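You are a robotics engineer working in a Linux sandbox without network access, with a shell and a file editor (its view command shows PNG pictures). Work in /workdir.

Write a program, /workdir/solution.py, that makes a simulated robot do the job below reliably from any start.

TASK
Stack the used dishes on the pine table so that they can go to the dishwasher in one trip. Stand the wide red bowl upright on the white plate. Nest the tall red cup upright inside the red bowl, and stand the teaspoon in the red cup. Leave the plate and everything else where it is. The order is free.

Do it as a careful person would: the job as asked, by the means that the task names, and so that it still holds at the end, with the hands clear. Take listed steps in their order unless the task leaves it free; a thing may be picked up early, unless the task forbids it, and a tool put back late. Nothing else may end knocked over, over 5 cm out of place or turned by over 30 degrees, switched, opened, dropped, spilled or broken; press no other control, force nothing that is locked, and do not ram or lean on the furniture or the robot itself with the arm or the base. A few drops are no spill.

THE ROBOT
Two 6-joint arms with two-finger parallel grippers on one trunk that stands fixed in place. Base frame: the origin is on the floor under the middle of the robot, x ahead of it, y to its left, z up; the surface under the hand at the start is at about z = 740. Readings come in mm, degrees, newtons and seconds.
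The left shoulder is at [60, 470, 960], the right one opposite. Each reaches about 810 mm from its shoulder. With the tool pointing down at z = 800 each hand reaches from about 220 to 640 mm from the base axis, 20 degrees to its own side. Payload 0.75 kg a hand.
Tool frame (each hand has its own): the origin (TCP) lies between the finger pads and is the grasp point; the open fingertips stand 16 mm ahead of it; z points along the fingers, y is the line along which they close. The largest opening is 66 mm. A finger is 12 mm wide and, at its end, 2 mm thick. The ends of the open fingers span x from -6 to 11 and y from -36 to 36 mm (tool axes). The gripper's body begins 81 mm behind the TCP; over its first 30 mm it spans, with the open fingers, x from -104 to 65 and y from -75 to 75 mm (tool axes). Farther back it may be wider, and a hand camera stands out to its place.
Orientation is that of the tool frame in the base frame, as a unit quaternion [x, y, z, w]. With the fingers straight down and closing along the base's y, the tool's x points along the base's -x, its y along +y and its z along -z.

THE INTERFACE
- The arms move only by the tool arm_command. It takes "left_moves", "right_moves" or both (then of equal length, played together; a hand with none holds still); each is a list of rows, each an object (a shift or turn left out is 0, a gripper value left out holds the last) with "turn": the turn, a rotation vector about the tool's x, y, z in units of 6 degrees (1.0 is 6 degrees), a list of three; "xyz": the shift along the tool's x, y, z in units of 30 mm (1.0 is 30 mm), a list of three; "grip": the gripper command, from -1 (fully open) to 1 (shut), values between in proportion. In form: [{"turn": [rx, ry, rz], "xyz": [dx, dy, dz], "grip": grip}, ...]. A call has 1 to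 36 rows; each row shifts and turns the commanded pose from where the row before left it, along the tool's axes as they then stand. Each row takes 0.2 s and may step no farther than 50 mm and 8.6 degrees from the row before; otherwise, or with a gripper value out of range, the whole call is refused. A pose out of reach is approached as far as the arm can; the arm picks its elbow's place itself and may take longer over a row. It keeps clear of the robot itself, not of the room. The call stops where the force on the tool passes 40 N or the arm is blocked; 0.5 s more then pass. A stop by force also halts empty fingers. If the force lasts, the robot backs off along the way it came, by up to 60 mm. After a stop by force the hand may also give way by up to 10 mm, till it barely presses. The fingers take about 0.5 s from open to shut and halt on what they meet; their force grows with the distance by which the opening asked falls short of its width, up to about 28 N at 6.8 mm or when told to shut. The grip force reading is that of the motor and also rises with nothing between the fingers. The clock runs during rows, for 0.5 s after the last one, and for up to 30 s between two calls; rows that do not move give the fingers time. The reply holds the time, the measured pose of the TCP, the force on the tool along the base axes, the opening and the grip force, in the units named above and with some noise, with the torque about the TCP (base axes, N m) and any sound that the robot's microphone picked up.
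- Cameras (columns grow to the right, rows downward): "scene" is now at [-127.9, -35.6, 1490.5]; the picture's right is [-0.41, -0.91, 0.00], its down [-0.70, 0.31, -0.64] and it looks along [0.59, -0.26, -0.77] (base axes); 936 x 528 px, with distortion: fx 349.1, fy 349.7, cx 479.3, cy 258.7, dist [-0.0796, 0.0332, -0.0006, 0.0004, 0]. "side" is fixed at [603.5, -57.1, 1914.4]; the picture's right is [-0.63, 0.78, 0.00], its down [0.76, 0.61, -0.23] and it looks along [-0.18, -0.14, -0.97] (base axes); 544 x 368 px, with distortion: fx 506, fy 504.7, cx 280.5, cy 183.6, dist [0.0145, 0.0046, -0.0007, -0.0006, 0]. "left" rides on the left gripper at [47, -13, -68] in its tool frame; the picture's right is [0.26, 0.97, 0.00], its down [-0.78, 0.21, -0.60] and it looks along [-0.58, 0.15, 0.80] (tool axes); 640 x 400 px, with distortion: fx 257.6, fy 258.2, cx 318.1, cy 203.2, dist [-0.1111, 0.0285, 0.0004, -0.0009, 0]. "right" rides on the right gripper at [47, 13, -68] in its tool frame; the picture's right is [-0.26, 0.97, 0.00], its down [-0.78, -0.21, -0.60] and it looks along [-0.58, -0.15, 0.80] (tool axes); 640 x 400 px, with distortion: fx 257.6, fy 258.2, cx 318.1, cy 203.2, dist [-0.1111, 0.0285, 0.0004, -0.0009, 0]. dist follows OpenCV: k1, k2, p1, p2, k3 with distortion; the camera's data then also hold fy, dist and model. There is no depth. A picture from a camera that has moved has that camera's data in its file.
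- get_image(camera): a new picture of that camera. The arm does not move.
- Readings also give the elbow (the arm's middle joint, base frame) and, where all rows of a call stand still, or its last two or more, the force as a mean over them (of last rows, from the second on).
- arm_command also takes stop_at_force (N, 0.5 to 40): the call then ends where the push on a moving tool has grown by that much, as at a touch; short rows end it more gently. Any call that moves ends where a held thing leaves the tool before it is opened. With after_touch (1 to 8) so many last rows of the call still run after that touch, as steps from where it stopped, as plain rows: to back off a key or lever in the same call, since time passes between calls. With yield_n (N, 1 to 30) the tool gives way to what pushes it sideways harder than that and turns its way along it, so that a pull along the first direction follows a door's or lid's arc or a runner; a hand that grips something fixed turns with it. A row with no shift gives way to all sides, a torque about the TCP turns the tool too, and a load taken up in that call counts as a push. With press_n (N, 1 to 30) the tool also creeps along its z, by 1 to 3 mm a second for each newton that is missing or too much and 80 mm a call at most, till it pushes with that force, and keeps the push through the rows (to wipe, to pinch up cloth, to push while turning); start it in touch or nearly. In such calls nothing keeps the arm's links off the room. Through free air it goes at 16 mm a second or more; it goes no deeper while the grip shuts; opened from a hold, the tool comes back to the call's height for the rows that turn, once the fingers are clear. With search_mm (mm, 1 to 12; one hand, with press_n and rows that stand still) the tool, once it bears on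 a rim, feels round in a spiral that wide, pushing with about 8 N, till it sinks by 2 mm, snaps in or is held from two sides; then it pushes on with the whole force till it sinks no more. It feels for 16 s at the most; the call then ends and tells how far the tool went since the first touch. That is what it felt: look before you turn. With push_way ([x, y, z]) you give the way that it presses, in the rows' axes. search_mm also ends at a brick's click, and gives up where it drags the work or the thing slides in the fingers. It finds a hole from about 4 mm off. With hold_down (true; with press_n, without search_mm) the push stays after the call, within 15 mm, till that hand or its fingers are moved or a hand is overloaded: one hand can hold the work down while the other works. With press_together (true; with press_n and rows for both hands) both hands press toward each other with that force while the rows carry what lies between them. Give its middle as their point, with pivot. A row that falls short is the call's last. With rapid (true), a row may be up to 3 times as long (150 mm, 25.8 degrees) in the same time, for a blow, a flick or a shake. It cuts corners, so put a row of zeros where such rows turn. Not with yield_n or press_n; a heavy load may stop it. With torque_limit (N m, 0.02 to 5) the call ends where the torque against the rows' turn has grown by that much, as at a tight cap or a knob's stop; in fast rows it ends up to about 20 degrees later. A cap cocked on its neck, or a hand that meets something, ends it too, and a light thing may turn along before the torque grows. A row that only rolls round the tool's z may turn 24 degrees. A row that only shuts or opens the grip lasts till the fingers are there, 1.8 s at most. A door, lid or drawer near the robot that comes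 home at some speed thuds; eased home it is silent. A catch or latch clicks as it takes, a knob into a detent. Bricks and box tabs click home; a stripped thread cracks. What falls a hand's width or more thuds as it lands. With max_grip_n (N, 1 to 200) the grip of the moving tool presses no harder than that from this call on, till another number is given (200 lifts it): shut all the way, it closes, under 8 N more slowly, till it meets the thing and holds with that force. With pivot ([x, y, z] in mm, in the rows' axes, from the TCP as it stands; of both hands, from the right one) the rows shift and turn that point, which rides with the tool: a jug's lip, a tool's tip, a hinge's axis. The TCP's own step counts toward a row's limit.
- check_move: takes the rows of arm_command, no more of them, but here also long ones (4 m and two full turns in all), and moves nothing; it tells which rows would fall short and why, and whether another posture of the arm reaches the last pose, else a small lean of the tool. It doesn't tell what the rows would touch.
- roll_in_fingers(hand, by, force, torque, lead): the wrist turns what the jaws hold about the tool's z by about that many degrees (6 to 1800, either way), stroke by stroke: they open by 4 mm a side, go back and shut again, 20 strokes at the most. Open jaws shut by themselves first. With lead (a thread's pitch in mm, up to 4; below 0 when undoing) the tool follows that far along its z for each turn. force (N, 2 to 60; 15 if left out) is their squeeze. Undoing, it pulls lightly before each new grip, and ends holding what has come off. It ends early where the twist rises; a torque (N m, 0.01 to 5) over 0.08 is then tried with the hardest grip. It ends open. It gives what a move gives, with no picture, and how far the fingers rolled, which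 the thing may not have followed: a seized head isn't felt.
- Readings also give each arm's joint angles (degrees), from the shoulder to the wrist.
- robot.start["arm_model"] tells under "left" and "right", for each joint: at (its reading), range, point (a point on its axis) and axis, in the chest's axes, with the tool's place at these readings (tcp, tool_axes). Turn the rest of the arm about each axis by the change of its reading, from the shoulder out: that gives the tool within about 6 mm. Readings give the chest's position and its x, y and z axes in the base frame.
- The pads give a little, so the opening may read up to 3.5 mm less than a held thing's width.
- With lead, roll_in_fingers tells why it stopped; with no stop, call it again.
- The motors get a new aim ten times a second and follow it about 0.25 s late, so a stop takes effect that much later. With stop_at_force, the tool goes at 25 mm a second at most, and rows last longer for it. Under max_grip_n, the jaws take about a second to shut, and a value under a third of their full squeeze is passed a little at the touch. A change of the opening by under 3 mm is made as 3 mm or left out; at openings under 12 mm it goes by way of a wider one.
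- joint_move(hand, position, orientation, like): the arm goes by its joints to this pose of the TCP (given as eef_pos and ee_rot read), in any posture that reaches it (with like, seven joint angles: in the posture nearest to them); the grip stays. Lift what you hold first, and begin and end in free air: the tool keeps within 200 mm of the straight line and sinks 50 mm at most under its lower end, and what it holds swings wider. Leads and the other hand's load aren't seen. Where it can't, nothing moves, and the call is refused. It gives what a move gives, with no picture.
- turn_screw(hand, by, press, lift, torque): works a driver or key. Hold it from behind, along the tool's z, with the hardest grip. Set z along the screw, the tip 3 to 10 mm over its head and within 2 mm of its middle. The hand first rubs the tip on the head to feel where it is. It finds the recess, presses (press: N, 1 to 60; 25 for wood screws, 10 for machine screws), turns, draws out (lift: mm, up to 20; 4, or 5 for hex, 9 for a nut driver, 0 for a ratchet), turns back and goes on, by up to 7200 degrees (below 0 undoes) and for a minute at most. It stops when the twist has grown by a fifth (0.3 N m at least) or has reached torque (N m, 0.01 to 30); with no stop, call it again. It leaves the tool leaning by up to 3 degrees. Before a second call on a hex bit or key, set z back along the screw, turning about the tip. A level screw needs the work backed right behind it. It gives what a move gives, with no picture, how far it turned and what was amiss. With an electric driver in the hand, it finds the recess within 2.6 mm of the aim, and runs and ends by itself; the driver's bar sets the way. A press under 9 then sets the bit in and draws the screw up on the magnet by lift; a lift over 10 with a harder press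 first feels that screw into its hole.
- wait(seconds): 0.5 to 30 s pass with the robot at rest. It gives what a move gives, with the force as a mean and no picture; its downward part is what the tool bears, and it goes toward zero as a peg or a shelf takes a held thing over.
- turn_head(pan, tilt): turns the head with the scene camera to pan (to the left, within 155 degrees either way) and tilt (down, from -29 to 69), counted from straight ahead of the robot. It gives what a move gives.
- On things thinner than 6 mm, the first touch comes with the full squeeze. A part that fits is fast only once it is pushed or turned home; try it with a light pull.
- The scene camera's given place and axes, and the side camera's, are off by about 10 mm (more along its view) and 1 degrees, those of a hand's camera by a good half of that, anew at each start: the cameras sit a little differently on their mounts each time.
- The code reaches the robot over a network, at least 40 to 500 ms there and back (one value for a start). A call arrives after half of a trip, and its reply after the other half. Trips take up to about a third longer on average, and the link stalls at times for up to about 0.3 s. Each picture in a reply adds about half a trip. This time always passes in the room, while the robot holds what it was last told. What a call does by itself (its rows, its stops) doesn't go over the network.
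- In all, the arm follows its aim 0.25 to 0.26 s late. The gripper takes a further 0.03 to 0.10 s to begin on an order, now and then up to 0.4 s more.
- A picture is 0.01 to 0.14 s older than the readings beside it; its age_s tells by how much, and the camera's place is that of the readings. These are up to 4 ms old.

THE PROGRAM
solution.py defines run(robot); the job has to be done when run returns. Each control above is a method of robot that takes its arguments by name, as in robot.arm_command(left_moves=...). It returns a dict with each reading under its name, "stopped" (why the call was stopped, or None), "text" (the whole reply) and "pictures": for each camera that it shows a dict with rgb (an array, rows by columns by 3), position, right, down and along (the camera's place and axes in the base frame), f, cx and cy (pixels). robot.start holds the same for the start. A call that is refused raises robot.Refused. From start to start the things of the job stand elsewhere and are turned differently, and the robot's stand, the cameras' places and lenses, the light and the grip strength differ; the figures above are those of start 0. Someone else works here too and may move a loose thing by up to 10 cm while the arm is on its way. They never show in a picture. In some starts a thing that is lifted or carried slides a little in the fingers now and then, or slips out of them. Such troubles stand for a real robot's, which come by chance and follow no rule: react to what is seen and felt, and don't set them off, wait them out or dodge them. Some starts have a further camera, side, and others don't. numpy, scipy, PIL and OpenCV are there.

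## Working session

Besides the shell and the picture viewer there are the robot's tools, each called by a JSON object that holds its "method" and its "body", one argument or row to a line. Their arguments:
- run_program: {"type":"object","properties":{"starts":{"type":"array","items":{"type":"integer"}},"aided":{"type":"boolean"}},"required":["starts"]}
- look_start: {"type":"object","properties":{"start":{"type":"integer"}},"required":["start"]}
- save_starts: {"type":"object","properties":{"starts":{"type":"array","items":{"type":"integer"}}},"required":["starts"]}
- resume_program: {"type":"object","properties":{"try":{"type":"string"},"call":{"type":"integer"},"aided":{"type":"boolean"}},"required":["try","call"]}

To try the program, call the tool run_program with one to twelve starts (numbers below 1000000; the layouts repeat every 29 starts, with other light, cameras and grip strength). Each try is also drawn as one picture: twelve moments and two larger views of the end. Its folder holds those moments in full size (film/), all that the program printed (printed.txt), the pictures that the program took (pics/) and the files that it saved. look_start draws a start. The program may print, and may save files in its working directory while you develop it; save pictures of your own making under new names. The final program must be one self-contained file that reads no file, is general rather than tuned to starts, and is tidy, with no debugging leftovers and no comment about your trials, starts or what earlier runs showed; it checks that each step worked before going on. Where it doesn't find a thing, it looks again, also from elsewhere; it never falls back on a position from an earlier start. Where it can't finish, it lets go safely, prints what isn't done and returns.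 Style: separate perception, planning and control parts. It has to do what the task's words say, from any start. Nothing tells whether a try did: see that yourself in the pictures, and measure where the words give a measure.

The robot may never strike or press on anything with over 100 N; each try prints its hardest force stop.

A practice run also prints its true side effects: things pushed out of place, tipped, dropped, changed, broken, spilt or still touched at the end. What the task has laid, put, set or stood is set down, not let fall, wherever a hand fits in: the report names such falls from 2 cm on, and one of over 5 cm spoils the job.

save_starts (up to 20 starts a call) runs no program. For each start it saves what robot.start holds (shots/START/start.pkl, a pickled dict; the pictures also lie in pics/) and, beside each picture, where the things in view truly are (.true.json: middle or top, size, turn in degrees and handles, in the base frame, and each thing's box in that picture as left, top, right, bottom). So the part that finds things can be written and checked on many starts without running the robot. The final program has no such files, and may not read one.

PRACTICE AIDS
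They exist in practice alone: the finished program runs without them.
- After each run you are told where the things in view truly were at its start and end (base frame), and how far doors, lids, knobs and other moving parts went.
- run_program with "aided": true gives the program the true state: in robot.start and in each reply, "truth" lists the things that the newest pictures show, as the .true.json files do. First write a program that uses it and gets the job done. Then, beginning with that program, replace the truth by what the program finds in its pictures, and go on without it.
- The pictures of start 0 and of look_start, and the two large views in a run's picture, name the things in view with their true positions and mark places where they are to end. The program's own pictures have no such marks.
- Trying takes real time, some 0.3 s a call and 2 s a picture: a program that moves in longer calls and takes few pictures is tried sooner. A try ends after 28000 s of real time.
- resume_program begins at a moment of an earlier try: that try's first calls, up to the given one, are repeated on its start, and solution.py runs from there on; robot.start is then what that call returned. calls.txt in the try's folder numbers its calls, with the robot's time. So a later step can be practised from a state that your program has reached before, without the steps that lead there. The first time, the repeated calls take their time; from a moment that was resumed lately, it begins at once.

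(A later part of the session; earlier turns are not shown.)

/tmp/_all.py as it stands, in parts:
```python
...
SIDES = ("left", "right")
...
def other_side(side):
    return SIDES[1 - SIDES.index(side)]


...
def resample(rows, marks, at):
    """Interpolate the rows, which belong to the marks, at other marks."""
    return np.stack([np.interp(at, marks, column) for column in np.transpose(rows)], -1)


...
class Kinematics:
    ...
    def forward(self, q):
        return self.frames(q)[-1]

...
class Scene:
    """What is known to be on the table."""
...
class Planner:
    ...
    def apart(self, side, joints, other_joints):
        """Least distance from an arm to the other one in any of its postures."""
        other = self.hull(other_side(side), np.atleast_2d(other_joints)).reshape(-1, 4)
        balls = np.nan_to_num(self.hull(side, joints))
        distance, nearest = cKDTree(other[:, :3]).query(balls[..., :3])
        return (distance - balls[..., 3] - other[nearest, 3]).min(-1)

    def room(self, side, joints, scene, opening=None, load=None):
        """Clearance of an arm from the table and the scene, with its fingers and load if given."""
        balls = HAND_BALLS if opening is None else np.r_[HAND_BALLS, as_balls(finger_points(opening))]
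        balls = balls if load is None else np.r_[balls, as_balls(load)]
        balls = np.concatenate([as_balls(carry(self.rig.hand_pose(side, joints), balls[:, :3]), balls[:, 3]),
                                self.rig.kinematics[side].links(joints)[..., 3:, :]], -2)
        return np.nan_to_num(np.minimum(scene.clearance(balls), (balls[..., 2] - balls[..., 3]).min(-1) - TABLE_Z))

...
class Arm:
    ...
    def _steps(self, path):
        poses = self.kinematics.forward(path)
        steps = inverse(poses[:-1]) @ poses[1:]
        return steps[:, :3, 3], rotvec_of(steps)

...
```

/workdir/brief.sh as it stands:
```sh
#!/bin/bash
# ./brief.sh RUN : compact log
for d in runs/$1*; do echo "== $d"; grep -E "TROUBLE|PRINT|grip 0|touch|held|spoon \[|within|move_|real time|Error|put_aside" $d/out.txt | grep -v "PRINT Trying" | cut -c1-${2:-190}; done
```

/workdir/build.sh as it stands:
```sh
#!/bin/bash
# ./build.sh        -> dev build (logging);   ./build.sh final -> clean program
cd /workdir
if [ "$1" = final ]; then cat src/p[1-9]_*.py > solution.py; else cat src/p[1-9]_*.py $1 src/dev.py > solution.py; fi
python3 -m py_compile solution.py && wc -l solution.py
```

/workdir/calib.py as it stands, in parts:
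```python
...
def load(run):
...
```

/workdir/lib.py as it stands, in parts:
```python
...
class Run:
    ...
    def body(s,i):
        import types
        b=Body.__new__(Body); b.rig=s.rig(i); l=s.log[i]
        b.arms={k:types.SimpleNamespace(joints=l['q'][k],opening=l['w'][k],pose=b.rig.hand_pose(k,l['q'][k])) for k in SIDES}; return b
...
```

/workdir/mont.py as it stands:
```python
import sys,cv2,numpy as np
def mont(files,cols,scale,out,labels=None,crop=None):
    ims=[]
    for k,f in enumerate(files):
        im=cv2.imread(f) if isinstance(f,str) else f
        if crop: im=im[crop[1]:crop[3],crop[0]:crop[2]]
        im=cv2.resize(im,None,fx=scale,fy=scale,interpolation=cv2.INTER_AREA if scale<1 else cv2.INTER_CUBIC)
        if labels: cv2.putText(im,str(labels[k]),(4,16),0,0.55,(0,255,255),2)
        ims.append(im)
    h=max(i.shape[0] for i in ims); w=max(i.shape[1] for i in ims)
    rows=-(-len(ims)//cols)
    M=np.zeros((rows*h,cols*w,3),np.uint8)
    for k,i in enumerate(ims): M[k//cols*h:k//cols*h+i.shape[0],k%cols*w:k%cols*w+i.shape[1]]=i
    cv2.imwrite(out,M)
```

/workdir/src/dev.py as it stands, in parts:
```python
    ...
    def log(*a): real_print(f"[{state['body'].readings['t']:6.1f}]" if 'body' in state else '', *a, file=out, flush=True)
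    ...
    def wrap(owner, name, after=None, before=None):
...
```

```bash
cd /workdir && for n in 24 25 26 27; do ./brief.sh 015_start$n 170 | grep -E "==|TROUBLE|held|spoon|within"; done; grep -v "pace" runs/015_start9/out.txt | cut -c1-260 | sed -n '12,130p'
```

```text
== runs/015_start24
[ 137.5]    spoon ['s48', 'l49', 'r50'] 1.15 [346.   46.4 747. ] yaw -88 z 742 err[-3.  -0.6  0. ] T(-88.0, 0, [740.0, 754.0])
[ 137.5] move_spoon
[ 144.3]    spoon ['l51'] 0.68 [338.5  41.4 747. ] yaw -90 z 742 err[-0.5  7.4  0. ] T(-90.0, 13, [737.0, 758.0])
[ 148.0]    spoon ['l52'] 0.00 [342.   41.9 747. ] yaw -96 z 742 err[47.  67.9  0. ] T(-94.0, 13, [737.0, 758.0])
[ 148.0] TROUBLE the spoon is not where it was
[ 155.8]    spoon ['s53', 'l54', 'r55'] 0.98 [292.  -26.6 747. ] yaw -92 z 742 err[-3.  -0.6  0. ] T(-94.0, 13, [737.0, 758.0])
[ 155.8] move_spoon
[ 163.2]    spoon ['l56'] 0.53 [291.5 -23.6 747. ] yaw -91 z 742 err[-3.5  2.4  0. ] T(-94.0, 13, [737.0, 758.0])
[ 167.9]    spoon ['l57'] 0.40 [290.  -26.1 747. ] yaw -94 z 742 err[-5.  -0.1  0. ] T(-94.0, 13, [737.0, 758.0])
[ 193.1]    held ['s58', 'r60'] 0.52 [ 329.6 -211.3 1020.2] yaw -62 z 950 err[-1.4  0.7  2.2] T(-34.0, 91, [948.0, 1088.0]) change [0.  1.5 0.5] hold [17.  -0.   2.2]
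[ 229.2]    within ['r65'] 0.39 off axis 10
[ 240.4]    within ['l67'] 0.76 off axis 27
[ 240.4] PRINT Done: the bowl is on the plate, the cup in the bowl and the spoon in the cup.
== runs/015_start25
[ 128.8]    spoon ['s48', 'l49', 'r50'] 0.76 [322.5  76.5 747. ] yaw 88 z 742 err[ 0.5 -2.5  0. ] T(89.0, 0, [740.0, 754.0])
[ 128.8] move_spoon
[ 136.4]    spoon ['l51'] 0.56 [322.5  81.  747. ] yaw 89 z 742 err[0.5 2.  0. ] T(89.0, 0, [740.0, 754.0])
[ 139.9]    spoon ['l52'] 0.41 [322.5  81.  747. ] yaw 90 z 742 err[0.5 2.  0. ] T(89.0, 0, [740.0, 754.0])
[ 163.8]    spoon ['s53', 'l54', 'r55'] 1.15 [447.2 197.8 747. ] yaw 38 z 742 err[ 0.2 -0.2  0. ] T(39.0, 0, [740.0, 754.0])
[ 163.8] move_spoon
[ 172.2]    spoon ['l56'] 0.70 [449.2 198.8 747. ] yaw 38 z 742 err[2.2 0.8 0. ] T(39.0, 0, [740.0, 754.0])
[ 175.7]    spoon ['l57'] 0.53 [450.7 199.8 747. ] yaw 39 z 742 err[3.7 1.8 0. ] T(39.0, 0, [740.0, 754.0])
[ 201.9]    held ['s58', 'r60'] 0.50 [ 311.6 -136.5 1020.3] yaw -100 z 951 err[1.6 3.5 3.3] T(-113.0, 94, [947.0, 1088.0]) change [0.  7.5 0. ] hold [20.4  0.  -1.2]
[ 240.6]    within ['r65'] 0.43 off axis 8
[ 251.6]    within ['l67'] 0.57 off axis 15
[ 251.6] PRINT Done: the bowl is on the plate, the cup in the bowl and the spoon in the cup.
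== runs/015_start26
[ 133.1]    spoon ['s45', 'l46', 'r47'] 0.95 [672.  211.3 747. ] yaw 95 z 742 err[ 2.  -2.7  0. ] T(95.0, 0, [740.0, 754.0])
[ 133.1] move_spoon
[ 139.9]    spoon ['l48'] 0.49 [672.5 213.3 747. ] yaw 96 z 742 err[ 2.5 -0.7  0. ] T(95.0, 0, [740.0, 754.0])
[ 143.5]    spoon ['l49'] 0.48 [673.5 212.3 747. ] yaw 94 z 742 err[ 3.5 -1.7  0. ] T(95.0, 0, [740.0, 754.0])
[ 177.3]    spoon ['s50', 'l51', 'r52'] 1.34 [ 328.  -162.9  747. ] yaw 113 z 742 err[ 4.  -4.9  0. ] T(115.0, 18, [736.0, 759.0])
[ 177.3] move_spoon
[ 184.9]    spoon ['r53'] 0.49 [ 326.5 -152.9  747. ] yaw 112 z 742 err[2.5 5.1 0. ] T(115.0, 18, [736.0, 759.0])
[ 188.4]    spoon ['r54'] 0.47 [ 326.  -152.4  747. ] yaw 112 z 742 err[2.  5.6 0. ] T(115.0, 18, [736.0, 759.0])
[ 204.9]    held ['s55', 'l56'] 0.55 [ 436.   -20.7 1005.1] yaw -109 z 936 err[ 1.  -5.7 -2.9] T(-119.0, 96, [937.0, 1079.0]) change [-0.2 -4.5  6. ] hold [16.4  0.   2.6
[ 210.3]    held ['s58', 'l59'] 0.37 [ 441.3  -22.7 1021.2] yaw 26 z 951 err[ 0.3 -8.7 -4.8] T(24.0, 89, [956.0, 1096.0]) change [-90.2  -1.6  -1.6] hold [16.6  0.   4.1]
[ 245.5]    within ['r65'] 0.58 off axis 9
[ 245.5] PRINT Done: the bowl is on the plate, the cup in the bowl and the spoon in the cup.
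== runs/015_start27
[ 123.0]    spoon ['s48', 'l49', 'r50'] 1.06 [353.9  56.7 747. ] yaw 58 z 742 err[ 0.9 -0.3  0. ] T(59.0, 0, [740.0, 754.0])
[ 123.0] move_spoon
[ 131.7]    spoon ['r51'] 0.72 [357.9  59.7 747. ] yaw 58 z 742 err[4.9 2.7 0. ] T(59.0, 0, [740.0, 754.0])
[ 134.9]    spoon ['r52'] 0.60 [358.9  60.2 747. ] yaw 58 z 742 err[5.9 3.2 0. ] T(59.0, 0, [740.0, 754.0])
[ 150.1]    held ['s53', 'l54'] 0.33 [ 320.9 -197.5 1025.3] yaw -70 z 957 err[ 1.9 -5.5 -5.7] T(-50.0, 96, [961.0, 1101.0]) change [ 0.6 10.5  6.5] hold [14.   0.   2.1]
[ 154.7]    held ['s56', 'l57'] 0.41 [ 321.1 -181.8 1014. ] yaw 7 z 944 err[ 4.1  0.2 -7. ] T(75.0, 87, [950.0, 1092.0]) change [-0. -0. -6.] hold [14.6 -0.   1.3]
[ 157.9]    held ['s59', 'l60'] 0.45 [ 314.8 -182.2 1019.5] yaw -58 z 949 err[ 0.8  2.8 -2.5] T(151.0, 87, [952.0, 1092.0]) change [0.  0.5 0.5] hold [18.9 -0.1 -2.8]
[ 188.7]    within ['r66'] 0.51 off axis 10
[ 188.7] PRINT Done: the bowl is on the plate, the cup in the bowl and the spoon in the cup.
[  31.1] other_views
[  31.1]    fit ['s7', 'l8', 'r9'] L  | plate [ 321.4 -167.4  740.1] t0.1 213/214 err[-1.6  3.6  0.1] T0 | bowl [ 570.5 -122.5  739.8] t0.1 381/395 err[-1.5  5.4 -0.7] T0 | cup [ 340.8 -378.2  740. ] t0.1 426/431 err[-0.2  3.  -0. ] T0
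[  31.1] move_dish bowl
[  31.1] watch
[  35.8] take_dish bowl
[  39.7]    fit ['s10', 'r11'] L  | plate [ 320.6 -167.6  740.2] t0.1 80/80 err[-2.4  3.5  0.2] T0 | bowl [ 568.7 -122.7  739.9] t0.1 175/182 err[-3.3  5.2 -0.6] T0 | cup [ 340.1 -378.5  739.9] t0.2 139/140 err[-0.9  2.7 -0.1] T0
[  41.6]    right grip 44.0 -> 43.9 0.1 [ 538.3 -256.4  813.7] F [-10.0, -4.6, 4.2]
[  51.5]    fit ['s12', 'r13'] L  | plate [ 320.7 -167.5  740.3] t0.1 78/78 err[-2.3  3.5  0.3] T0 | bowl [ 573.7 -118.8  740. ] t0.1 130/140 err[-1.3  6.3 -1.5] T3 | cup [ 340.  -378.4  739.9] t0.2 137/140 err[-1.   2.8 -0.1] T0
[  57.0]    right grip 0 -> 0.0 20.7 [ 545.1 -201.3  770.2] F [-8.2, -2.9, 4.5]
[  57.0] TROUBLE the right hand holds nothing
[  57.0] PRINT Trying again: the right hand holds nothing
[  57.0] withdraw
[  63.4]    right grip 66.0 -> 65.6 0.0 [ 348.9 -428.2 1080.6] F [3.8, -0.8, 3.5]
[  66.6] survey
[  66.6] other_views
[  66.6]    fit ['s14', 'l15', 'r16'] L  | plate [ 321.3 -167.5  740.1] t0.1 212/212 err[-1.7  3.6  0.1] T0 | bowl [ 577.5 -112.8  740. ] t0.1 380/395 err[-1.4  6.1 -0.5] T0 | cup [ 340.6 -378.2  740. ] t0.2 426/433 err[-0.4  3.1  0. ] T0
[  66.6] move_dish bowl
[  66.6] watch
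[  70.9] take_dish bowl
[  74.2]    fit ['s17', 'r18'] L  | plate [ 321.2 -167.9  740.2] t0.1 77/77 err[-1.8  3.1  0.2] T0 | bowl [ 576.8 -113.2  740. ] t0.1 166/171 err[-2.2  5.7 -0.5] T0 | cup [ 340.6 -378.9  740. ] t0.2 137/140 err[-0.5  2.3 -0. ] T0
[  76.2]    right grip 44.0 -> 43.9 0.0 [ 505.2 -186.1  807.2] F [-11.9, -10.4, 3.5]
[  86.1]    fit ['s19', 'r20'] L  | plate [ 321.4 -167.4  740.3] t0.1 80/80 err[-1.6  3.6  0.3] T0 | bowl [ 616.9 -104.4  740. ] t0.0 120/125 err[-2.1  5.6 -0.5] T0 | cup [ 340.9 -378.5  739.9] t0.2 137/140 err[-0.1  2.8 -0.1] T0
[  86.1] TROUBLE the bowl has moved
[  86.1] PRINT Trying again: the bowl has moved
[  86.1] withdraw
[  92.9]    right grip 66.0 -> 65.6 0.2 [ 346.  -428.7 1080.7] F [3.6, -0.6, 3.9]
[  95.6] survey
[  95.6] other_views
[  95.6]    fit ['s21', 'l22', 'r23'] L  | plate [ 321.6 -167.3  740.1] t0.2 203/204 err[-1.4  3.7  0.1] T0 | bowl [ 618.2 -104.2  739.9] t0.1 368/386 err[-0.8  5.7 -0.6] T0 | cup [ 341.  -378.1  740.1] t0.2 425/430 err[-0.   3.1  0.1] T0
[  95.6] move_dish bowl
[  95.6] watch
[ 100.4] take_dish bowl
[ 105.1]    fit ['s24', 'r25'] L  | plate [ 321.  -167.3  740.2] t0.2 79/79 err[-2.   3.7  0.2] T0 | bowl [ 617.1 -104.4  739.8] t0.1 152/157 err[-1.9  5.5 -0.7] T0 | cup [ 340.4 -378.4  740. ] t0.2 138/140 err[-0.7  2.9 -0. ] T0
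[ 107.0]    right grip 44.0 -> 43.9 0.1 [ 555.1 -208.7  803.5] F [-15.1, -8.6, 3.7]
[ 117.1]    fit ['s26', 'r27'] L  | plate [ 321.1 -167.4  740.3] t0.2 78/78 err[-1.9  3.6  0.3] T0 | bowl [629.1 -96.7 740. ] t0.0 105/110 err[-1.9  6.4 -1.5] T2 | cup [ 340.6 -378.5  739.9] t0.2 138/140 err[-0.5  2.8 -0.1] T0
[ 117.1] TROUBLE the bowl has moved
[ 117.1] PRINT Trying again: the bowl has moved
[ 117.1] withdraw
[ 125.6]    right grip 66.0 -> 65.6 0.1 [ 346.  -430.9 1080.8] F [2.3, -0.7, 2.3]
[ 128.8] survey
[ 128.8] other_views
[ 128.8]    fit ['s28', 'l29', 'r30'] L  | plate [ 321.6 -167.6  740.1] t0.1 206/207 err[-1.4  3.5  0.1] T0 | bowl [631.3 -98.5 740. ] t0.0 371/384 err[-1.7  5.5 -0.5] T0 | cup [ 340.8 -378.2  740.1] t0.2 422/431 err[-0.2  3.   0.1] T0
[ 128.8] move_dish bowl
[ 128.8] watch
[ 133.6] take_dish bowl
[ 138.3]    fit ['s31', 'r32'] L  | plate [ 320.8 -167.6  740.2] t0.2 78/78 err[-2.2  3.4  0.2] T0 | bowl [629.7 -98.6 740. ] t0.0 149/154 err[-3.3  5.3 -0.5] T0 | cup [ 340.1 -378.5  740.1] t0.2 138/140 err[-1.   2.8  0.1] T0
[ 140.2]    right grip 44.0 -> 43.9 0.0 [ 567.8 -204.9  803.1] F [-13.1, -8.7, 3.4]
[ 150.4]    fit ['s33', 'r34'] L  | plate [ 321.3 -167.4  740.3] t0.2 78/78 err[-1.7  3.6  0.3] T0 | bowl [642.  -92.3 740. ] t0.0 104/111 err[-2.   5.7 -0.5] T0 | cup [ 340.7 -378.4  740. ] t0.2 137/140 err[-0.4  2.9 -0. ] T0
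[ 150.4] TROUBLE the bowl has moved
[ 150.4] PRINT Trying again: the bowl has moved
[ 150.4] withdraw
[ 158.4]    right grip 66.0 -> 65.6 0.2 [ 347.5 -431.  1080.8] F [3.6, 0.3, 3.5]
[ 161.7] survey
[ 161.7] other_views
[ 161.7]    fit ['s35', 'l36', 'r37'] L  | plate [ 321.8 -167.7  740.1] t0.2 206/206 err[-1.2  3.4  0.1] T0 | bowl [642.9 -92.7 739.9] t0.1 365/383 err[-1.1  6.3 -0.6] T0 | cup [ 341.  -378.3  740.1] t0.2 415/429 err[-0.1  2.9  0.1] T0
[ 161.7] move_dish bowl
[ 161.7] watch
[ 166.4] take_dish bowl
[ 170.2]    fit ['s38', 'r39'] L  | plate [ 321.4 -167.8  740.2] t0.2 78/78 err[-1.6  3.2  0.2] T0 | bowl [642.  -92.9 739.9] t0.1 176/182 err[-2.   6.  -0.6] T0 | cup [ 340.7 -378.8  740.1] t0.2 138/140 err[-0.4  2.4  0.1] T0
[ 172.5]    right grip 44.0 -> 43.9 0.0 [ 577.7 -190.6  797.5] F [-7.1, -5.7, 3.6]
[ 182.6]    fit ['s40', 'r41'] L  | plate [ 321.5 -167.6  740.3] t0.2 79/79 err[-1.5  3.5  0.3] T0 | bowl [653.9 -86.1 739.9] t0.1 98/103 err[-2.   5.8 -0.6] T0 | cup [ 340.8 -378.5  740. ] t0.2 137/140 err[-0.3  2.8 -0. ] T0
[ 182.6] TROUBLE the bowl has moved
[ 182.6] PRINT Trying again: the bowl has moved
[ 182.6] withdraw
[ 190.0]    right grip 66.0 -> 65.6 0.0 [ 347.2 -431.6 1081.9] F [2.4, 0.3, 4.5]
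[ 193.1] survey
[ 193.1] other_views
[ 193.1]    fit ['s42', 'l43', 'r44'] L  | plate [ 321.8 -167.7  740.1] t0.2 207/207 err[-1.2  3.4  0.1] T0 | bowl [655.2 -86.6 739.9] t0.2 368/385 err[-0.8  6.3 -0.6] T0 | cup [ 340.9 -378.4  740.1] t0.2 421/428 err[-0.1  2.9  0.1] T0
[ 193.1] move_dish bowl
[ 193.1] watch
[ 197.9] take_dish bowl
[ 202.6]    fit ['s45', 'r46'] L  | plate [ 321.1 -167.7  740.2] t0.2 79/79 err[-1.9  3.3  0.2] T0 | bowl [653.7 -86.8 739.9] t0.2 146/150 err[-2.2  6.1 -0.6] T0 | cup [ 340.2 -378.5  740. ] t0.2 139/140 err[-0.8  2.8  0. ] T0
[ 204.6]    right grip 44.0 -> 43.9 0.0 [ 595.4 -195.2  797.7] F [-20.1, -10.8, 2.5]
[ 211.7] TROUBLE the right arm stopped: stopped in row 6 (right hand): the force on the tool passed its limit at 40 N (the readings are from after the stop); the commanded pose is now the measured one
[ 211.7] PRINT Trying again: the right arm stopped: stopped in row 6 (right hand): the force on the tool passed its limit at 40 N (the readings are from after the stop); the commanded pose is now the measured one
[ 211.7] withdraw
[ 219.3]    right grip 66.0 -> 65.6 0.1 [ 316.  -428.3 1089.8] F [3.1, 0.0, 2.8]
[ 222.5] survey
[ 222.5] other_views
[ 222.5]    fit ['s47', 'l48', 'r49'] L  | plate [ 321.4 -167.7  740.2] t0.2 201/201 err[-1.6  3.4  0.2] T0 | bowl [661.6 -82.7 740. ] t0.0 314/324 err[-1.4  6.3 -0.5] T0 | cup [ 340.8 -378.3  740.1] t0.2 416/423 err[-0.3  2.9  0.1] T0
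[ 222.5] move_dish bowl
[ 222.5] watch
[ 227.2] take_dish bowl
[ 231.9]    fit ['s50', 'r51'] L  | plate [ 320.9 -167.7  740.2] t0.2 78/78 err[-2.1  3.3  0.2] T0 | bowl [660.4 -82.8 740. ] t0.1 203/209 err[-2.6  6.1 -0.5] T0 | cup [ 340.  -378.6  740.1] t0.2 138/140 err[-1.   2.7  0.1] T0
[ 233.9]    right grip 44.0 -> 43.9 0.0 [ 589.2 -131.5  869. ] F [-19.3, -13.2, 0.2]
[ 237.5]    fit ['s52', 'r53'] L  | plate [ 320.7 -167.6  740.3] t0.3 78/78 err[-2.3  3.5  0.3] T0 | bowl [660.4 -82.6 740. ] t0.1 168/173 err[-2.6  6.4 -0.5] T0 | cup [ 340.  -378.4  740. ] t0.2 137/140 err[-1.1  2.8 -0. ] T0
[ 239.4]    right grip 0 -> 2.0 28.0 [ 614.  -114.1  819.6] F [-17.3, -10.8, 1.6]
[ 242.7] seat_dish bowl
[ 242.7]    fit ['s54', 'l55', 'r56'] L  | bowl [660.8 -79.5 760.5] t1.3 124/156 err[-3.1  4.7 -0. ] T4 | plate [ 319.8 -168.4  740.4] t0.3 142/142 err[-3.2  2.6  0.4] T0 | cup [ 339.1 -379.2  739.8] t0.3 277/286 err[-2.   2.1 -0.2] T0
[ 242.7] carry_dish
[ 248.1]    fit ['s57', 'l58', 'r59'] L  | bowl [ 332.1 -162.7  797.9] t4.1 289/307 err[-2.1  3.1  1.3] T4 | plate [ 320.6 -168.6  740.8] t0.3 132/132 err[-2.4  2.4  0.8] T0 | cup [ 339.9 -379.6  739.5] t0.3 180/191 err[-1.2  1.8 -0.5] T0
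[ 255.8]    fit ['s60', 'l61', 'r62'] L  | bowl [ 321.4 -168.7  757.7] t0.4 283/299 err[-2.4  2.4  1.2] T0 | plate [ 320.5 -168.6  741. ] t0.3 122/125 err[-2.5  2.4  1. ] T0 | cup [ 340.4 -380.   739.3] t0.3 145/153 err[-0.7  1.4 -0.7] T0
[ 255.8] set_dish_down
[ 259.1]    touch [ 312.9 -223.9  826.9] [2.8, 0.1, 6.7] tips 811.1
[ 259.1]    fit ['s63', 'l64', 'r65'] L  | bowl [ 321.9 -169.1  748.3] t0.2 280/298 err[-2.1  3.1  1.8] T0 | plate [ 320.6 -168.6  741.1] t0.4 117/118 err[-2.4  2.4  1.1] T0 | cup [ 340.8 -380.3  739.2] t0.3 138/151 err[-0.3  1.1 -0.8] T0
[ 262.7]    right grip 44.0 -> 44.5 0.1 [ 311.2 -224.7  826.4] F [-3.8, -1.4, -1.4]
[ 264.7] withdraw
[ 270.8]    right grip 66.0 -> 66.0 0.0 [ 318.3 -428.6 1082.3] F [-2.6, -0.2, -2.9]
[ 274.1] survey
[ 274.1] other_views
[ 274.1]    fit ['s66', 'l67', 'r68'] L  | plate [ 320.4 -167.4  740.7] t0.4 143/146 err[-2.6  3.7  0.7] T0 | bowl [ 320.9 -168.3  746.3] t0.3 355/397 err[-2.   3.4 -0.2] T0 | cup [ 339.7 -378.4  739.6] t0.3 376/384 err[-1.3  3.  -0.4] T0
[ 274.1] move_dish cup
[ 274.1] watch
[ 278.9] take_dish cup
[ 281.1]    fit ['s69', 'r70'] L  | plate [ 319.4 -168.4  740.4] t0.3 72/75 err[-3.6  2.6  0.4] T0 | bowl [ 320.1 -169.1  745.9] t0.2 164/179 err[-2.8  2.8 -0.6] T0 | cup [ 338.1 -378.3  740.1] t0.2 299/303 err[-3.   2.9  0.1] T0
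[ 282.9]    right grip 36.0 -> 36.0 0.0 [ 361.5 -405.7  938.8] F [0.0, -0.3, 5.8]
[ 286.6]    fit ['s71', 'r72'] L  | plate [ 319.5 -168.3  740.4] t0.3 62/68 err[-3.5  2.7  0.4] T0 | bowl [ 320.9 -169.5  745.3] t0.0 146/160 err[-2.   2.5 -1.2] T0 | cup [ 338.8 -378.7  740.2] t0.2 252/257 err[-2.4  2.5  0.2] T0
[ 288.4]    right grip 0 -> 3.1 28.0 [ 357.7 -404.8  875.8] F [-0.3, -1.6, 4.4]
[ 290.5] seat_dish cup
[ 290.5]    fit ['s73', 'l74', 'r75'] L  | cup [ 334.3 -377.1  760.2] t0.7 361/369 err[-3.1  3.3  0.2] T0 | plate [ 320.2 -168.5  740.5] t0.3 94/100 err[-2.8  2.6  0.5] T0 | bowl [ 320.6 -169.2  747. ] t0.1 272/308 err[-2.5  2.8  0.5] T0
[ 290.5] carry_dish
[ 295.6]    fit ['s76', 'l77', 'r78'] L  | cup [ 325.1 -163.5  874.6] t2.2 314/318 err[-3.6  2.3  2.5] T2 | plate [ 319.9 -168.4  740.5] t0.3 110/117 err[-3.1  2.7  0.5] T0 | bowl [ 320.2 -169.2  747.1] t0.2 261/282 err[-2.8  2.7  0.6] T0
[ 302.8]    fit ['s79', 'l80', 'r81'] L  | cup [ 319.  -167.9  788. ] t0.2 327/341 err[-2.8  3.2  2. ] T0 | plate [ 320.  -168.4  740.6] t0.3 108/113 err[-3.   2.7  0.6] T0 | bowl [ 320.  -169.3  747.3] t0.2 217/238 err[-2.8  2.6  0.8] T0
[ 302.8] set_dish_down
[ 306.2]    touch [ 342.3 -193.1  913.5] [1.3, 1.3, 6.2] tips 897.4
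[ 306.2]    fit ['s82', 'l83', 'r84'] L  | cup [ 319.4 -168.   778.4] t0.1 323/330 err[-3.4  3.1  1.4] T0 | plate [ 320.2 -168.5  740.6] t0.3 108/115 err[-2.8  2.6  0.6] T0 | bowl [ 320.2 -169.3  747.4] t0.2 212/233 err[-2.6  2.6  0.9] T0
[ 309.5]    touch [ 342.4 -194.   903.3] [2.8, 1.6, 5.9] tips 887.2
[ 309.5]    fit ['s85', 'l86', 'r87'] L  | cup [ 319.2 -168.6  768.4] t0.1 318/322 err[-2.7  2.5  1.4] T0 | plate [ 320.2 -168.5  740.7] t0.3 106/112 err[-2.8  2.5  0.7] T0 | bowl [ 319.2 -168.7  747.2] t0.1 198/224 err[-2.7  2.4  0.7] T0
[ 312.2]    right grip 36.0 -> 36.0 0.2 [ 342.3 -194.1  902.8] F [3.7, 4.2, 2.5]
```

```bash
cd /workdir && sed -n '1,62p' runs/015_start9/out.txt | cut -c1-200; head -40 runs/015_start9/calls.txt | tr '\n' ';'
```

```text
[   0.0] work
[   0.0] withdraw
[   3.4]       l pace36 at [ 317.7  433.2 1092.4] off [-2.3  3.2  2.4] 0.8deg F [11.3, 2.2, 7.4] w 66.0
[   6.4]       r pace36 at [ 321.7 -430.4 1090.7] off [ 1.7 -0.4  0.7] 0.3deg F [11.6, 0.0, 5.8] w 66.0
[   6.4] calibrate
[   7.6]    fit ['s0'] L  | plate [ 315.9 -173.   740.1] t0.0 85/85 err[-7.1 -2.   0.1] T0 | bowl [ 564.7 -134.3  740. ] t0.0 130/139 err[-7.3 -6.3 -0.5] T0 | cup [ 329.9 -384.1  739.9] t0.0 137/140 e
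[   7.6]    fit ['s0', 'l1'] L  | plate [ 315.  -164.1  740.2] t0.1 154/154 err[-8.   7.   0.2] T0 | bowl [ 564.7 -123.1  739.9] t0.0 254/266 err[-7.2  4.8 -0.6] T0 | cup [ 331.8 -375.5  739.9] t0.1 2
[  13.2]       l pace36 at [ 123.3  -95.4 1009.4] off [ 2.4  4.5 10.1] 0.7deg F [1.1, 15.7, -0.2] w 66.0
[  13.2]    fit ['s0', 'l2'] L  | plate [ 313.9 -166.8  740.3] t0.1 146/146 err[-9.1  4.2  0.3] T0 | bowl [ 563.1 -125.3  740. ] t0.0 256/265 err[-9.   2.6 -0.5] T0 | cup [ 331.4 -378.2  739.7] t0.1 2
[  15.7]       l pace36 at [268.1  51.4 998.6] off [-2.9  0.2 -0.7] 0.6deg F [9.0, -12.7, 1.0] w 66.0
[  15.7]    fit ['s0', 'l3'] L  | plate [ 313.9 -166.4  740.4] t0.1 136/136 err[-9.1  4.6  0.4] T0 | bowl [ 563.5 -124.3  739.9] t0.1 210/219 err[-8.6  3.6 -0.6] T0 | cup [ 331.4 -377.8  739.7] t0.1 2
[  19.1]       l pace36 at [ 308.9  434.5 1085.1] off [-2.3  0.9 -3.8] 1.9deg F [2.9, -0.6, -6.9] w 66.0
[  19.1]    fit ['s0', 'r4'] L  | plate [ 320.  -167.1  740.3] t0.1 125/125 err[-3.   3.9  0.3] T0 | bowl [ 569.1 -122.7  739.9] t0.1 229/242 err[-2.9  5.2 -0.6] T0 | cup [ 338.9 -377.9  739.8] t0.1 2
[  22.9]       r pace36 at [ 106.8 -294.9  984.3] off [20.9 -7.   2.2] 12.0deg F [-0.3, 5.2, 4.0] w 66.0
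[  22.9]    fit ['s0', 'r5'] L  | plate [ 321.3 -167.3  740.3] t0.1 144/144 err[-1.7  3.8  0.3] T0 | bowl [ 570.3 -122.3  739.8] t0.1 253/262 err[-1.7  5.7 -0.7] T0 | cup [ 340.8 -377.6  739.9] t0.1 2
[  26.6]       r pace36 at [ 359.1 -122.4  988.9] off [ 33.5 -16.5 -53.8] 11.8deg F [-13.6, -19.5, -6.0] w 66.0
[  26.6]    fit ['s0', 'r6'] L  | plate [ 321.4 -168.1  740.4] t0.1 123/123 err[-1.6  3.   0.4] T0 | bowl [ 570.1 -123.3  739.8] t0.1 142/151 err[-1.9  4.6 -0.7] T0 | cup [ 340.8 -379.2  739.8] t0.1 2
[  31.1]       r pace36 at [ 345.6 -430.6 1080.9] off [26.4 -2.9 -7.7] 12.6deg F [15.1, 0.7, 6.9] w 66.0
[  31.1] survey
[  31.1] other_views
[  31.1]    fit ['s7', 'l8', 'r9'] L  | plate [ 321.4 -167.4  740.1] t0.1 213/214 err[-1.6  3.6  0.1] T0 | bowl [ 570.5 -122.5  739.8] t0.1 381/395 err[-1.5  5.4 -0.7] T0 | cup [ 340.8 -378.2  740. ] 
[  31.1] move_dish bowl
[  31.1] watch
[  35.8]       l pace36 at [330.4  39.  946.6] off [-1.   4.5 14.9] 1.0deg F [-9.2, 10.2, 1.3] w 66.0
[  35.8] take_dish bowl
[  39.7]       r pace36 at [ 536.5 -257.3  813.6] off [  4.2 -58.4 -57.8] 12.1deg F [-15.5, -6.5, 4.1] w 66.0
[  39.7]    fit ['s10', 'r11'] L  | plate [ 320.6 -167.6  740.2] t0.1 80/80 err[-2.4  3.5  0.2] T0 | bowl [ 568.7 -122.7  739.9] t0.1 175/182 err[-3.3  5.2 -0.6] T0 | cup [ 340.1 -378.5  739.9] t0.2 1
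[  41.6]    right grip 44.0 -> 43.9 0.1 [ 538.3 -256.4  813.7] F [-10.0, -4.6, 4.2]
[  42.4]       r pace10 at [ 538.6 -255.4  813.9] off [  8.1 -56.4 -57.6] 11.9deg F [-0.4, -0.6, 4.6] w 43.9
[  44.0]       r pace10 at [ 523.9 -226.5  806.4] off [ -6.7 -27.4 -65.1] 9.5deg F [17.4, 6.6, -6.1] w 43.9
[  44.8]       r pace10 at [ 521.  -227.4  803.7] off [ -9.5 -28.3 -67.8] 9.6deg F [18.5, 7.9, -6.5] w 43.9
[  45.6]       r pace10 at [ 520.6 -227.6  804.4] off [ -9.9 -28.6 -67.1] 9.7deg F [-1.0, -0.7, -8.7] w 43.9
[  46.4]       r pace10 at [ 521.  -226.8  805.4] off [ -9.5 -27.7 -66.1] 9.5deg F [3.3, 1.5, -6.1] w 43.9
[  48.2]       r pace10 at [ 534.6 -210.1  769.6] off [ -9.3 -36.3 -49.2] 8.2deg F [-14.2, -6.9, 5.6] w 43.9
[  49.1]       r pace10 at [ 540.9 -206.4  773.1] off [ -3.  -32.7 -45.6] 7.3deg F [-16.0, -6.7, 4.7] w 43.9
[  49.9]       r pace10 at [ 542.3 -205.5  774.7] off [ -1.6 -31.8 -44.1] 7.1deg F [-15.2, -7.7, 4.4] w 43.9
[  50.7]       r pace10 at [ 542.8 -204.3  775.3] off [ -1.1 -30.6 -43.5] 7.0deg F [-5.5, -3.1, 4.7] w 43.9
[  51.5]       r pace10 at [ 542.8 -204.5  774.9] off [ -1.1 -30.8 -43.8] 6.9deg F [0.3, -0.6, 4.6] w 43.9
[  51.5]    fit ['s12', 'r13'] L  | plate [ 320.7 -167.5  740.3] t0.1 78/78 err[-2.3  3.5  0.3] T0 | bowl [ 573.7 -118.8  740. ] t0.1 130/140 err[-1.3  6.3 -1.5] T3 | cup [ 340.  -378.4  739.9] t0.2 1
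[  53.5]       r pace10 at [ 553.4 -196.8  779.9] off [  4.4 -27.3 -39.2] 6.3deg F [-18.1, -8.0, 4.5] w 43.9
[  54.3]       r pace10 at [ 551.8 -197.5  777.7] off [  2.8 -28.  -41.4] 6.3deg F [3.5, 1.5, 5.6] w 43.9
[  55.1]       r pace10 at [ 549.  -199.   774.9] off [  0.  -29.5 -44.2] 6.7deg F [2.0, 2.2, 4.1] w 43.9
[  56.0]       r pace10 at [ 545.3 -200.6  771.3] off [ -3.7 -31.  -47.8] 7.1deg F [5.3, 3.4, 4.1] w 43.9
[  57.0]    right grip 0 -> 0.0 20.7 [ 545.1 -201.3  770.2] F [-8.2, -2.9, 4.5]
[  57.0] TROUBLE the right hand holds nothing
[  57.0] PRINT Trying again: the right hand holds nothing
[  57.0] withdraw
[  61.3]       r pace36 at [ 349.8 -427.9 1080.6] off [30.9 -0.6 -8. ] 11.9deg F [14.6, 0.4, 5.9] w 0.0
[  63.4]    right grip 66.0 -> 65.6 0.0 [ 348.9 -428.2 1080.6] F [3.8, -0.8, 3.5]
[  66.6]       l pace36 at [ 313.   433.9 1090.3] off [-0.   1.1  0.7] 1.7deg F [11.5, -0.5, 4.9] w 66.0
[  66.6] survey
[  66.6] other_views
[  66.6]    fit ['s14', 'l15', 'r16'] L  | plate [ 321.3 -167.5  740.1] t0.1 212/212 err[-1.7  3.6  0.1] T0 | bowl [ 577.5 -112.8  740. ] t0.1 380/395 err[-1.4  6.1 -0.5] T0 | cup [ 340.6 -378.2  740.
[  66.6] move_dish bowl
[  66.6] watch
[  70.9]       l pace36 at [ 451.6  155.2 1015.3] off [-2.   4.8 10.3] 0.6deg F [-15.9, 7.3, -2.5] w 66.0
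[  70.9] take_dish bowl
[  74.2]       r pace36 at [ 505.  -188.5  808.3] off [ 10.7 -58.4 -63.5] 12.2deg F [-10.7, -8.3, 4.4] w 65.6
[  74.2]    fit ['s17', 'r18'] L  | plate [ 321.2 -167.9  740.2] t0.1 77/77 err[-1.8  3.1  0.2] T0 | bowl [ 576.8 -113.2  740. ] t0.1 166/171 err[-2.2  5.7 -0.5] T0 | cup [ 340.6 -378.9  740. ] t0.2 1
[  76.2]    right grip 44.0 -> 43.9 0.0 [ 505.2 -186.1  807.2] F [-11.9, -10.4, 3.5]
[  77.0]       r pace10 at [ 505.2 -186.1  807.2] off [ 11.7 -55.5 -64.7] 12.0deg F [-3.0, -3.4, 3.1] w 43.9
[  78.4]       r pace10 at [ 489.5 -155.3  805. ] off [ -4.  -24.7 -66.8] 9.0deg F [12.5, 9.2, -7.0] w 43.9
1 3.4 s arm_command;2 6.4 s arm_command;3 7.6 s turn_head;4 7.7 s get_image;5 8.2 s get_image;6 13.2 s arm_command;7 13.2 s get_image;8 15.7 s arm_command;9 15.8 s get_image;10 19.1 s arm_command;11 19.2 s get_image;12 22.9 s arm_command;13 23.0 s get_image;14 26.6 s arm_command;15 26.7 s get_image;16 31.1 s arm_command;17 31.2 s get_image;18 31.4 s get_image;19 31.6 s get_image;20 35.8 s arm_command;21 39.7 s arm_command;22 39.8 s get_image;23 40.0 s get_image;24 41.6 s arm_command;25 42.4 s arm_command;26 44.0 s arm_command;27 44.8 s arm_command;28 45.6 s arm_command;29 46.4 s arm_command;30 48.2 s arm_command;31 49.1 s arm_command;32 49.9 s arm_command;33 50.7 s arm_command;34 51.5 s arm_command;35 51.6 s get_image;36 51.9 s get_image;37 53.5 s arm_command;38 54.3 s arm_command;39 55.1 s arm_command;40 56.0 s arm_command;
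```

```bash
cd /workdir && cat > src/x4.py <<'E'
def dev_hooks(wrap, log, LOG, state):
    wrap(Arm, 'send', after=lambda r, arm, rows, **k: log(len(rows), 'rows:', arm.body.readings['text'][:700].replace('\n', ' | '), 'CMD', arm.command))
    def stop(*a, **k): raise SystemExit
    def stop(*a, **k): raise RuntimeError('end')
    wrap(Job, 'survey', before=stop)
E
./build.sh src/x4.py
```

```text
1889 solution.py
```

{"method": "run_program", "body": {
  "starts": [9],
  "aided": true
}}

```text
start 9: the program ran to its end; ended at 31 s after 16 calls; force stops 0; side effects: none; picture: runs/016_start9/film.png
truly, at the start (base frame, mm): red bowl middle [572.0, -128.0, 785.0], turned 157.0 degrees; side plate middle [323.0, -171.0, 750.0], turned -37.0 degrees; red cup middle [341.0, -381.0, 813.0], turned -107.0 degrees; teaspoon middle [310.0, 73.0, 747.0], turned -143.0 degrees
truly, at the end (base frame, mm): red bowl middle [572.0, -128.0, 785.0], turned 157.0 degrees; side plate middle [323.0, -171.0, 750.0], turned -37.0 degrees; red cup middle [341.0, -381.0, 813.0], turned -107.0 degrees; teaspoon middle [310.0, 73.0, 747.0], turned -143.0 degrees
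CRASH Traceback (most recent call last):
  File "solution.py", line 1885, in run
    try: _run(robot)
         ~~~~^^^^^^^
  File "solution.py", line 1814, in run
    Job(robot).work()
    ~~~~~~~~~~~~~~~^^
  File "solution.py", line 1836, in g
    r = f(*a, **k)
  File "solution.py", line 1441, in work
    views = self.survey()
  File "solution.py", line 1835, in g
    if before: before(*a, **k)
               ~~~~~~^^^^^^^^^
  File "solution.py", line 1818, in stop
    def stop(*a, **k): raise RuntimeError('end')
                       ^^^^^^^^^^^^^^^^^^^^^^^^^
RuntimeError: end
```

```bash
cd /workdir && grep -E "rows:|pace" runs/016_start9/out.txt | tail -8 | cut -c1-900
```

```text
[  19.5] 12 rows: t: 19.5 | left_eef_pos: [317.6, 431.0, 1085.8] | left_ee_rot: [0.63, 0.754, -0.123, 0.139] | left_contact_force: [1.3, -0.8, -7.2] | left_wrist_torque: [-0.05, -0.36, 0.16] | left_grip_width: 66.0 | left_grip_force: 0.1 | left_joint angles: [-7.6, -20.9, 0.0, 108.9, 21.3, 91.4, -86.8] | left_elbow: [9.0, 463.0, 1262.0] | right_eef_pos: [320.0, -430.6, 1090.5] | right_ee_rot: [-0.632, 0.755, 0.111, 0.134] | right_contact_force: [6.0, -0.3, 1.5] | right_wrist_torque: [-0.09, 0.04, -0.02] | right_grip_width: 66.0 | right_grip_force: 0.0 | right_joint angles: [-6.4, -20.7, 0.0, 107.5, 19.9, 91.6, -85.5] | right_elbow: [10.0, -464.0, 1261.9] | left joints allow a turn about the tool's z of: [80.0, -260.0] | chest position: [-0.1, - CMD [ 55.8  -0.2 113.1  38.8  26.6 -19.2]
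[  19.5]       l pace36 at [ 308.1  434.3 1084.3] off [-2.8  0.9 -4.4] 1.4deg F [1.3, -0.8, -7.2] w 66.0
[  23.2] 14 rows: t: 23.2 | left_eef_pos: [316.8, 432.8, 1087.3] | left_ee_rot: [0.629, 0.755, -0.122, 0.139] | left_contact_force: [1.8, -1.1, -7.2] | left_wrist_torque: [0.11, -0.41, 0.23] | left_grip_width: 66.0 | left_grip_force: 0.1 | left_joint angles: [-7.9, -20.9, 0.0, 108.7, 21.3, 91.8, -86.9] | left_elbow: [9.2, 463.0, 1261.0] | right_eef_pos: [109.1, -298.8, 986.2] | right_ee_rot: [-0.465, 0.82, -0.242, 0.232] | right_contact_force: [-0.7, 4.4, 3.7] | right_wrist_torque: [0.08, 0.18, 0.05] | right_grip_width: 66.0 | right_grip_force: 0.1 | right_joint angles: [109.0, -21.7, 0.0, 135.2, -30.8, 91.7, 56.0] | right_elbow: [78.0, -522.0, 1261.1] | right hand out of reach, approached as far as the arm can: row 13 (row 13: the arm would  CMD [ -6.3 -21.3 107.5  20.   91.6 -85.5]
[  23.2]       r pace36 at [ 106.9 -294.7  984.7] off [20.7 -6.5  2.6] 11.9deg F [-0.7, 4.4, 3.7] w 66.0
[  26.8] 13 rows: t: 26.8 | left_eef_pos: [317.0, 432.9, 1088.1] | left_ee_rot: [0.629, 0.755, -0.121, 0.139] | left_contact_force: [2.0, -0.7, -3.4] | left_wrist_torque: [0.08, -0.3, 0.11] | left_grip_width: 66.0 | left_grip_force: 0.0 | left_joint angles: [-8.0, -21.0, 0.0, 108.6, 21.3, 91.8, -86.9] | left_elbow: [9.2, 463.0, 1261.0] | right_eef_pos: [362.3, -129.6, 989.6] | right_ee_rot: [0.272, 0.942, -0.194, 0.045] | right_contact_force: [-14.2, -18.6, -6.1] | right_wrist_torque: [0.23, -0.23, 0.08] | right_grip_width: 66.0 | right_grip_force: 0.0 | right_joint angles: [53.7, 34.3, 0.0, 55.8, -13.0, 108.9, 83.7] | right_elbow: [189.0, -293.9, 1173.9] | right joints allow a turn about the tool's z of: [90.0, -250.0] | chest position: [-0.1, CMD [121.5 -22.  138.3 -36.1  91.5  70.8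]
[  26.8]       r pace36 at [ 360.  -122.8  988.8] off [ 34.2 -16.6 -53.9] 11.8deg F [-14.2, -18.6, -6.1] w 66.0
[  31.4] 17 rows: t: 31.4 | left_eef_pos: [316.7, 432.9, 1088.7] | left_ee_rot: [0.629, 0.755, -0.12, 0.14] | left_contact_force: [2.8, -0.6, -3.2] | left_wrist_torque: [0.08, -0.2, 0.12] | left_grip_width: 66.0 | left_grip_force: 0.0 | left_joint angles: [-8.0, -21.1, 0.0, 108.5, 21.3, 91.9, -86.9] | left_elbow: [7.9, 463.2, 1261.0] | right_eef_pos: [345.6, -433.1, 1082.8] | right_ee_rot: [-0.612, 0.785, 0.086, 0.032] | right_contact_force: [14.3, 1.2, 8.3] | right_wrist_torque: [-0.08, 0.39, -0.03] | right_grip_width: 66.0 | right_grip_force: 0.1 | right_joint angles: [0.5, -11.8, 0.0, 99.3, 10.0, 95.6, -74.6] | right_elbow: [57.0, -470.1, 1265.8] | right joints allow a turn about the tool's z of: [250.0, -100.0] | chest position: [-0.1, -0.0 CMD [ 58.4  22.8  61.7 -12.4 103.   87. ]
[  31.4]       r pace36 at [ 345.1 -429.8 1081.3] off [25.7 -2.4 -7.3] 12.6deg F [14.3, 1.2, 8.3] w 66.0
```

```bash
cd /workdir && cat > src/x4.py <<'E'
def dev_hooks(wrap, log, LOG, state):
    def probe(job):
        rng = np.random.default_rng(0); P = job.planner; res = []
        for side in SIDES:
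            arm = job.arms[side]; n = 0
            while n < 170:
                q = rng.uniform(P.EASY_LOW, P.EASY_HIGH); q[0] = rng.uniform(-60, 130)
                T = arm.kinematics.forward(q)
                if T[0, 3] < 60 or T[2, 3] > 1200 or T[2, 2] > -0.3 or P.room(side, q[None], Scene(), 66)[0] < 5: continue
                if P.apart(side, q[None], job.arms[other_side(side)].joints)[0] < 35: continue
                n += 1
                path = resample(np.array([arm.command, q]), [0, 1], np.linspace(0, 1, 31))
                rows = [{"xyz": (d / 30).tolist(), "turn": (r / 6).tolist()} for d, r in zip(*arm._steps(path))]
                try: r = job.body.robot.check_move(**{side + '_moves': rows})
                except Exception as e: r = {'text': 'REFUSED ' + str(e)}
                if n == 1: log({k: v for k, v in r.items() if k != 'pictures'})
                res.append((side, q, path, r['text']))
        pickle.dump(res, open('probe.pkl', 'wb'))
        raise RuntimeError('end')
    wrap(Job, 'calibrate', before=probe)
E
./build.sh src/x4.py
```

```text
1904 solution.py
```

{"method": "run_program", "body": {
  "starts": [9],
  "aided": true
}}

```text
start 9: the program ran to its end; ended at 42 s after 342 calls; force stops 0; side effects: none; picture: runs/017_start9/film.png
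truly, at the start (base frame, mm): red bowl middle [572.0, -128.0, 785.0], turned 157.0 degrees; side plate middle [323.0, -171.0, 750.0], turned -37.0 degrees; red cup middle [341.0, -381.0, 813.0], turned -107.0 degrees; teaspoon middle [310.0, 73.0, 747.0], turned -143.0 degrees
truly, at the end (base frame, mm): red bowl middle [572.0, -128.0, 785.0], turned 157.0 degrees; side plate middle [323.0, -171.0, 750.0], turned -37.0 degrees; red cup middle [341.0, -381.0, 813.0], turned -107.0 degrees; teaspoon middle [310.0, 73.0, 747.0], turned -143.0 degrees
CRASH Traceback (most recent call last):
  File "solution.py", line 1900, in run
    try: _run(robot)
         ~~~~^^^^^^^
  File "solution.py", line 1814, in run
    Job(robot).work()
    ~~~~~~~~~~~~~~~^^
  File "solution.py", line 1851, in g
    r = f(*a, **k)
  File "solution.py", line 1440, in work
    self.calibrate()
    ~~~~~~~~~~~~~~^^
  File "solution.py", line 1850, in g
    if before: before(*a, **k)
               ~~~~~~^^^^^^^^^
  File "solution.py", line 1833, in probe
    raise RuntimeError('end')
RuntimeError: end
```

```bash
cd /workdir && sed -n 5p runs/017_start9/out.txt | cut -c1-700; python3 - <<'E'
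from lib import *
import re,collections
res=pickle.load(open('runs/017_start9/probe.pkl','rb'))
print(collections.Counter(re.sub(r'-?[\d.]+','#',t)[:200] for *_,t in res).most_common(12))
E
```

```text
[   6.5] {'stopped': None, 'text': 'every row is in reach', 'every row is in reach': '', 'truth': [{'name': 'red bowl', 'centre': [572.0, -128.0, 785.0], 'size': [128.0, 125.0, 89.0], 'yaw': 157.0, 'tilt': 0, 'foot_top_z': [740.0, 829.0]}, {'name': 'side plate', 'centre': [323.0, -171.0, 750.0], 'size': [200.0, 197.0, 20.0], 'yaw': -37.0, 'tilt': 0, 'foot_top_z': [740.0, 760.0]}, {'name': 'red cup', 'centre': [341.0, -381.0, 813.0], 'size': [72.0, 71.0, 146.0], 'yaw': -107.0, 'tilt': 0, 'foot_top_z': [740.0, 886.0]}, {'name': 'teaspoon', 'centre': [310.0, 73.0, 747.0], 'size': [140.0, 29.0, 14.0], 'yaw': -143.0, 'tilt': 0, 'foot_top_z': [740.0, 754.0], 'handles': [[325.0, 85.0, 747.0]]}]}
[('every row is in reach', 321), ("left hand would fall short: row #, # (row #: the arm would meet the robot's body; short by # mm and # degrees; no clear posture reaches the last pose from here; it does with the tool turned by [#, #, ", 3), ("left hand would fall short: row #, #, #, #, # (row #: the arm would meet the robot's body; short by # mm and # degrees; no clear posture reaches the last pose from here; it does with the tool turned b", 1), ("left hand would fall short: row #, # (row #: the arm would meet the robot's body; short by # mm and # degrees; another posture of the arm reaches the last pose)", 1), ("left hand would fall short: row #, #, #, #, #, #, # (row #: the arm can't take that pose from this posture; short by # mm and # degrees; another posture of the arm reaches the last pose)", 1), ("left hand would fall short: row #, #, #, #, #, #, #, #, #, #, #, # (row #: the arm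 can't take that pose from this posture; short by # mm and # degrees; no clear posture reaches the last pose from here", 1), ("left hand would fall short: row # (row #: the arm can't take that pose from this posture; short by # mm and # degrees; another posture of the arm reaches the last pose)", 1), ("left hand would fall short: row #, #, #, # (row #: the arm would meet the robot's body; short by # mm and # degrees; no clear posture reaches the last pose from here; it does with the tool turned by [", 1), ('left hand would fall short: row #, #, #, #, #, #, #, #, #, #, #, #, #, #, #, #, #, # (row #: joint # at its end (# is at the shoulder); short by # mm and # degrees; another posture of the arm reaches ', 1), ("left hand would fall short: row #, #, #, #, #, #, #, #, #, #, #, #, #, #, #, #, #, #, #, # (row #: the arm can't take that pose from this posture; short by # mm and # degrees; another posture of the a", 1), ("left hand would fall short: row #, #, #, #, #, #, #, # (row #: the arm can't take that pose from this posture; short by # mm and # degrees; no clear posture reaches the last pose from here; it does wi", 1), ("left hand would fall short: row #, #, #, # (row #: the arm can't take that pose from this posture; short by # mm and # degrees; no clear posture reaches the last pose from here; it does with the tool ", 1)]
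```

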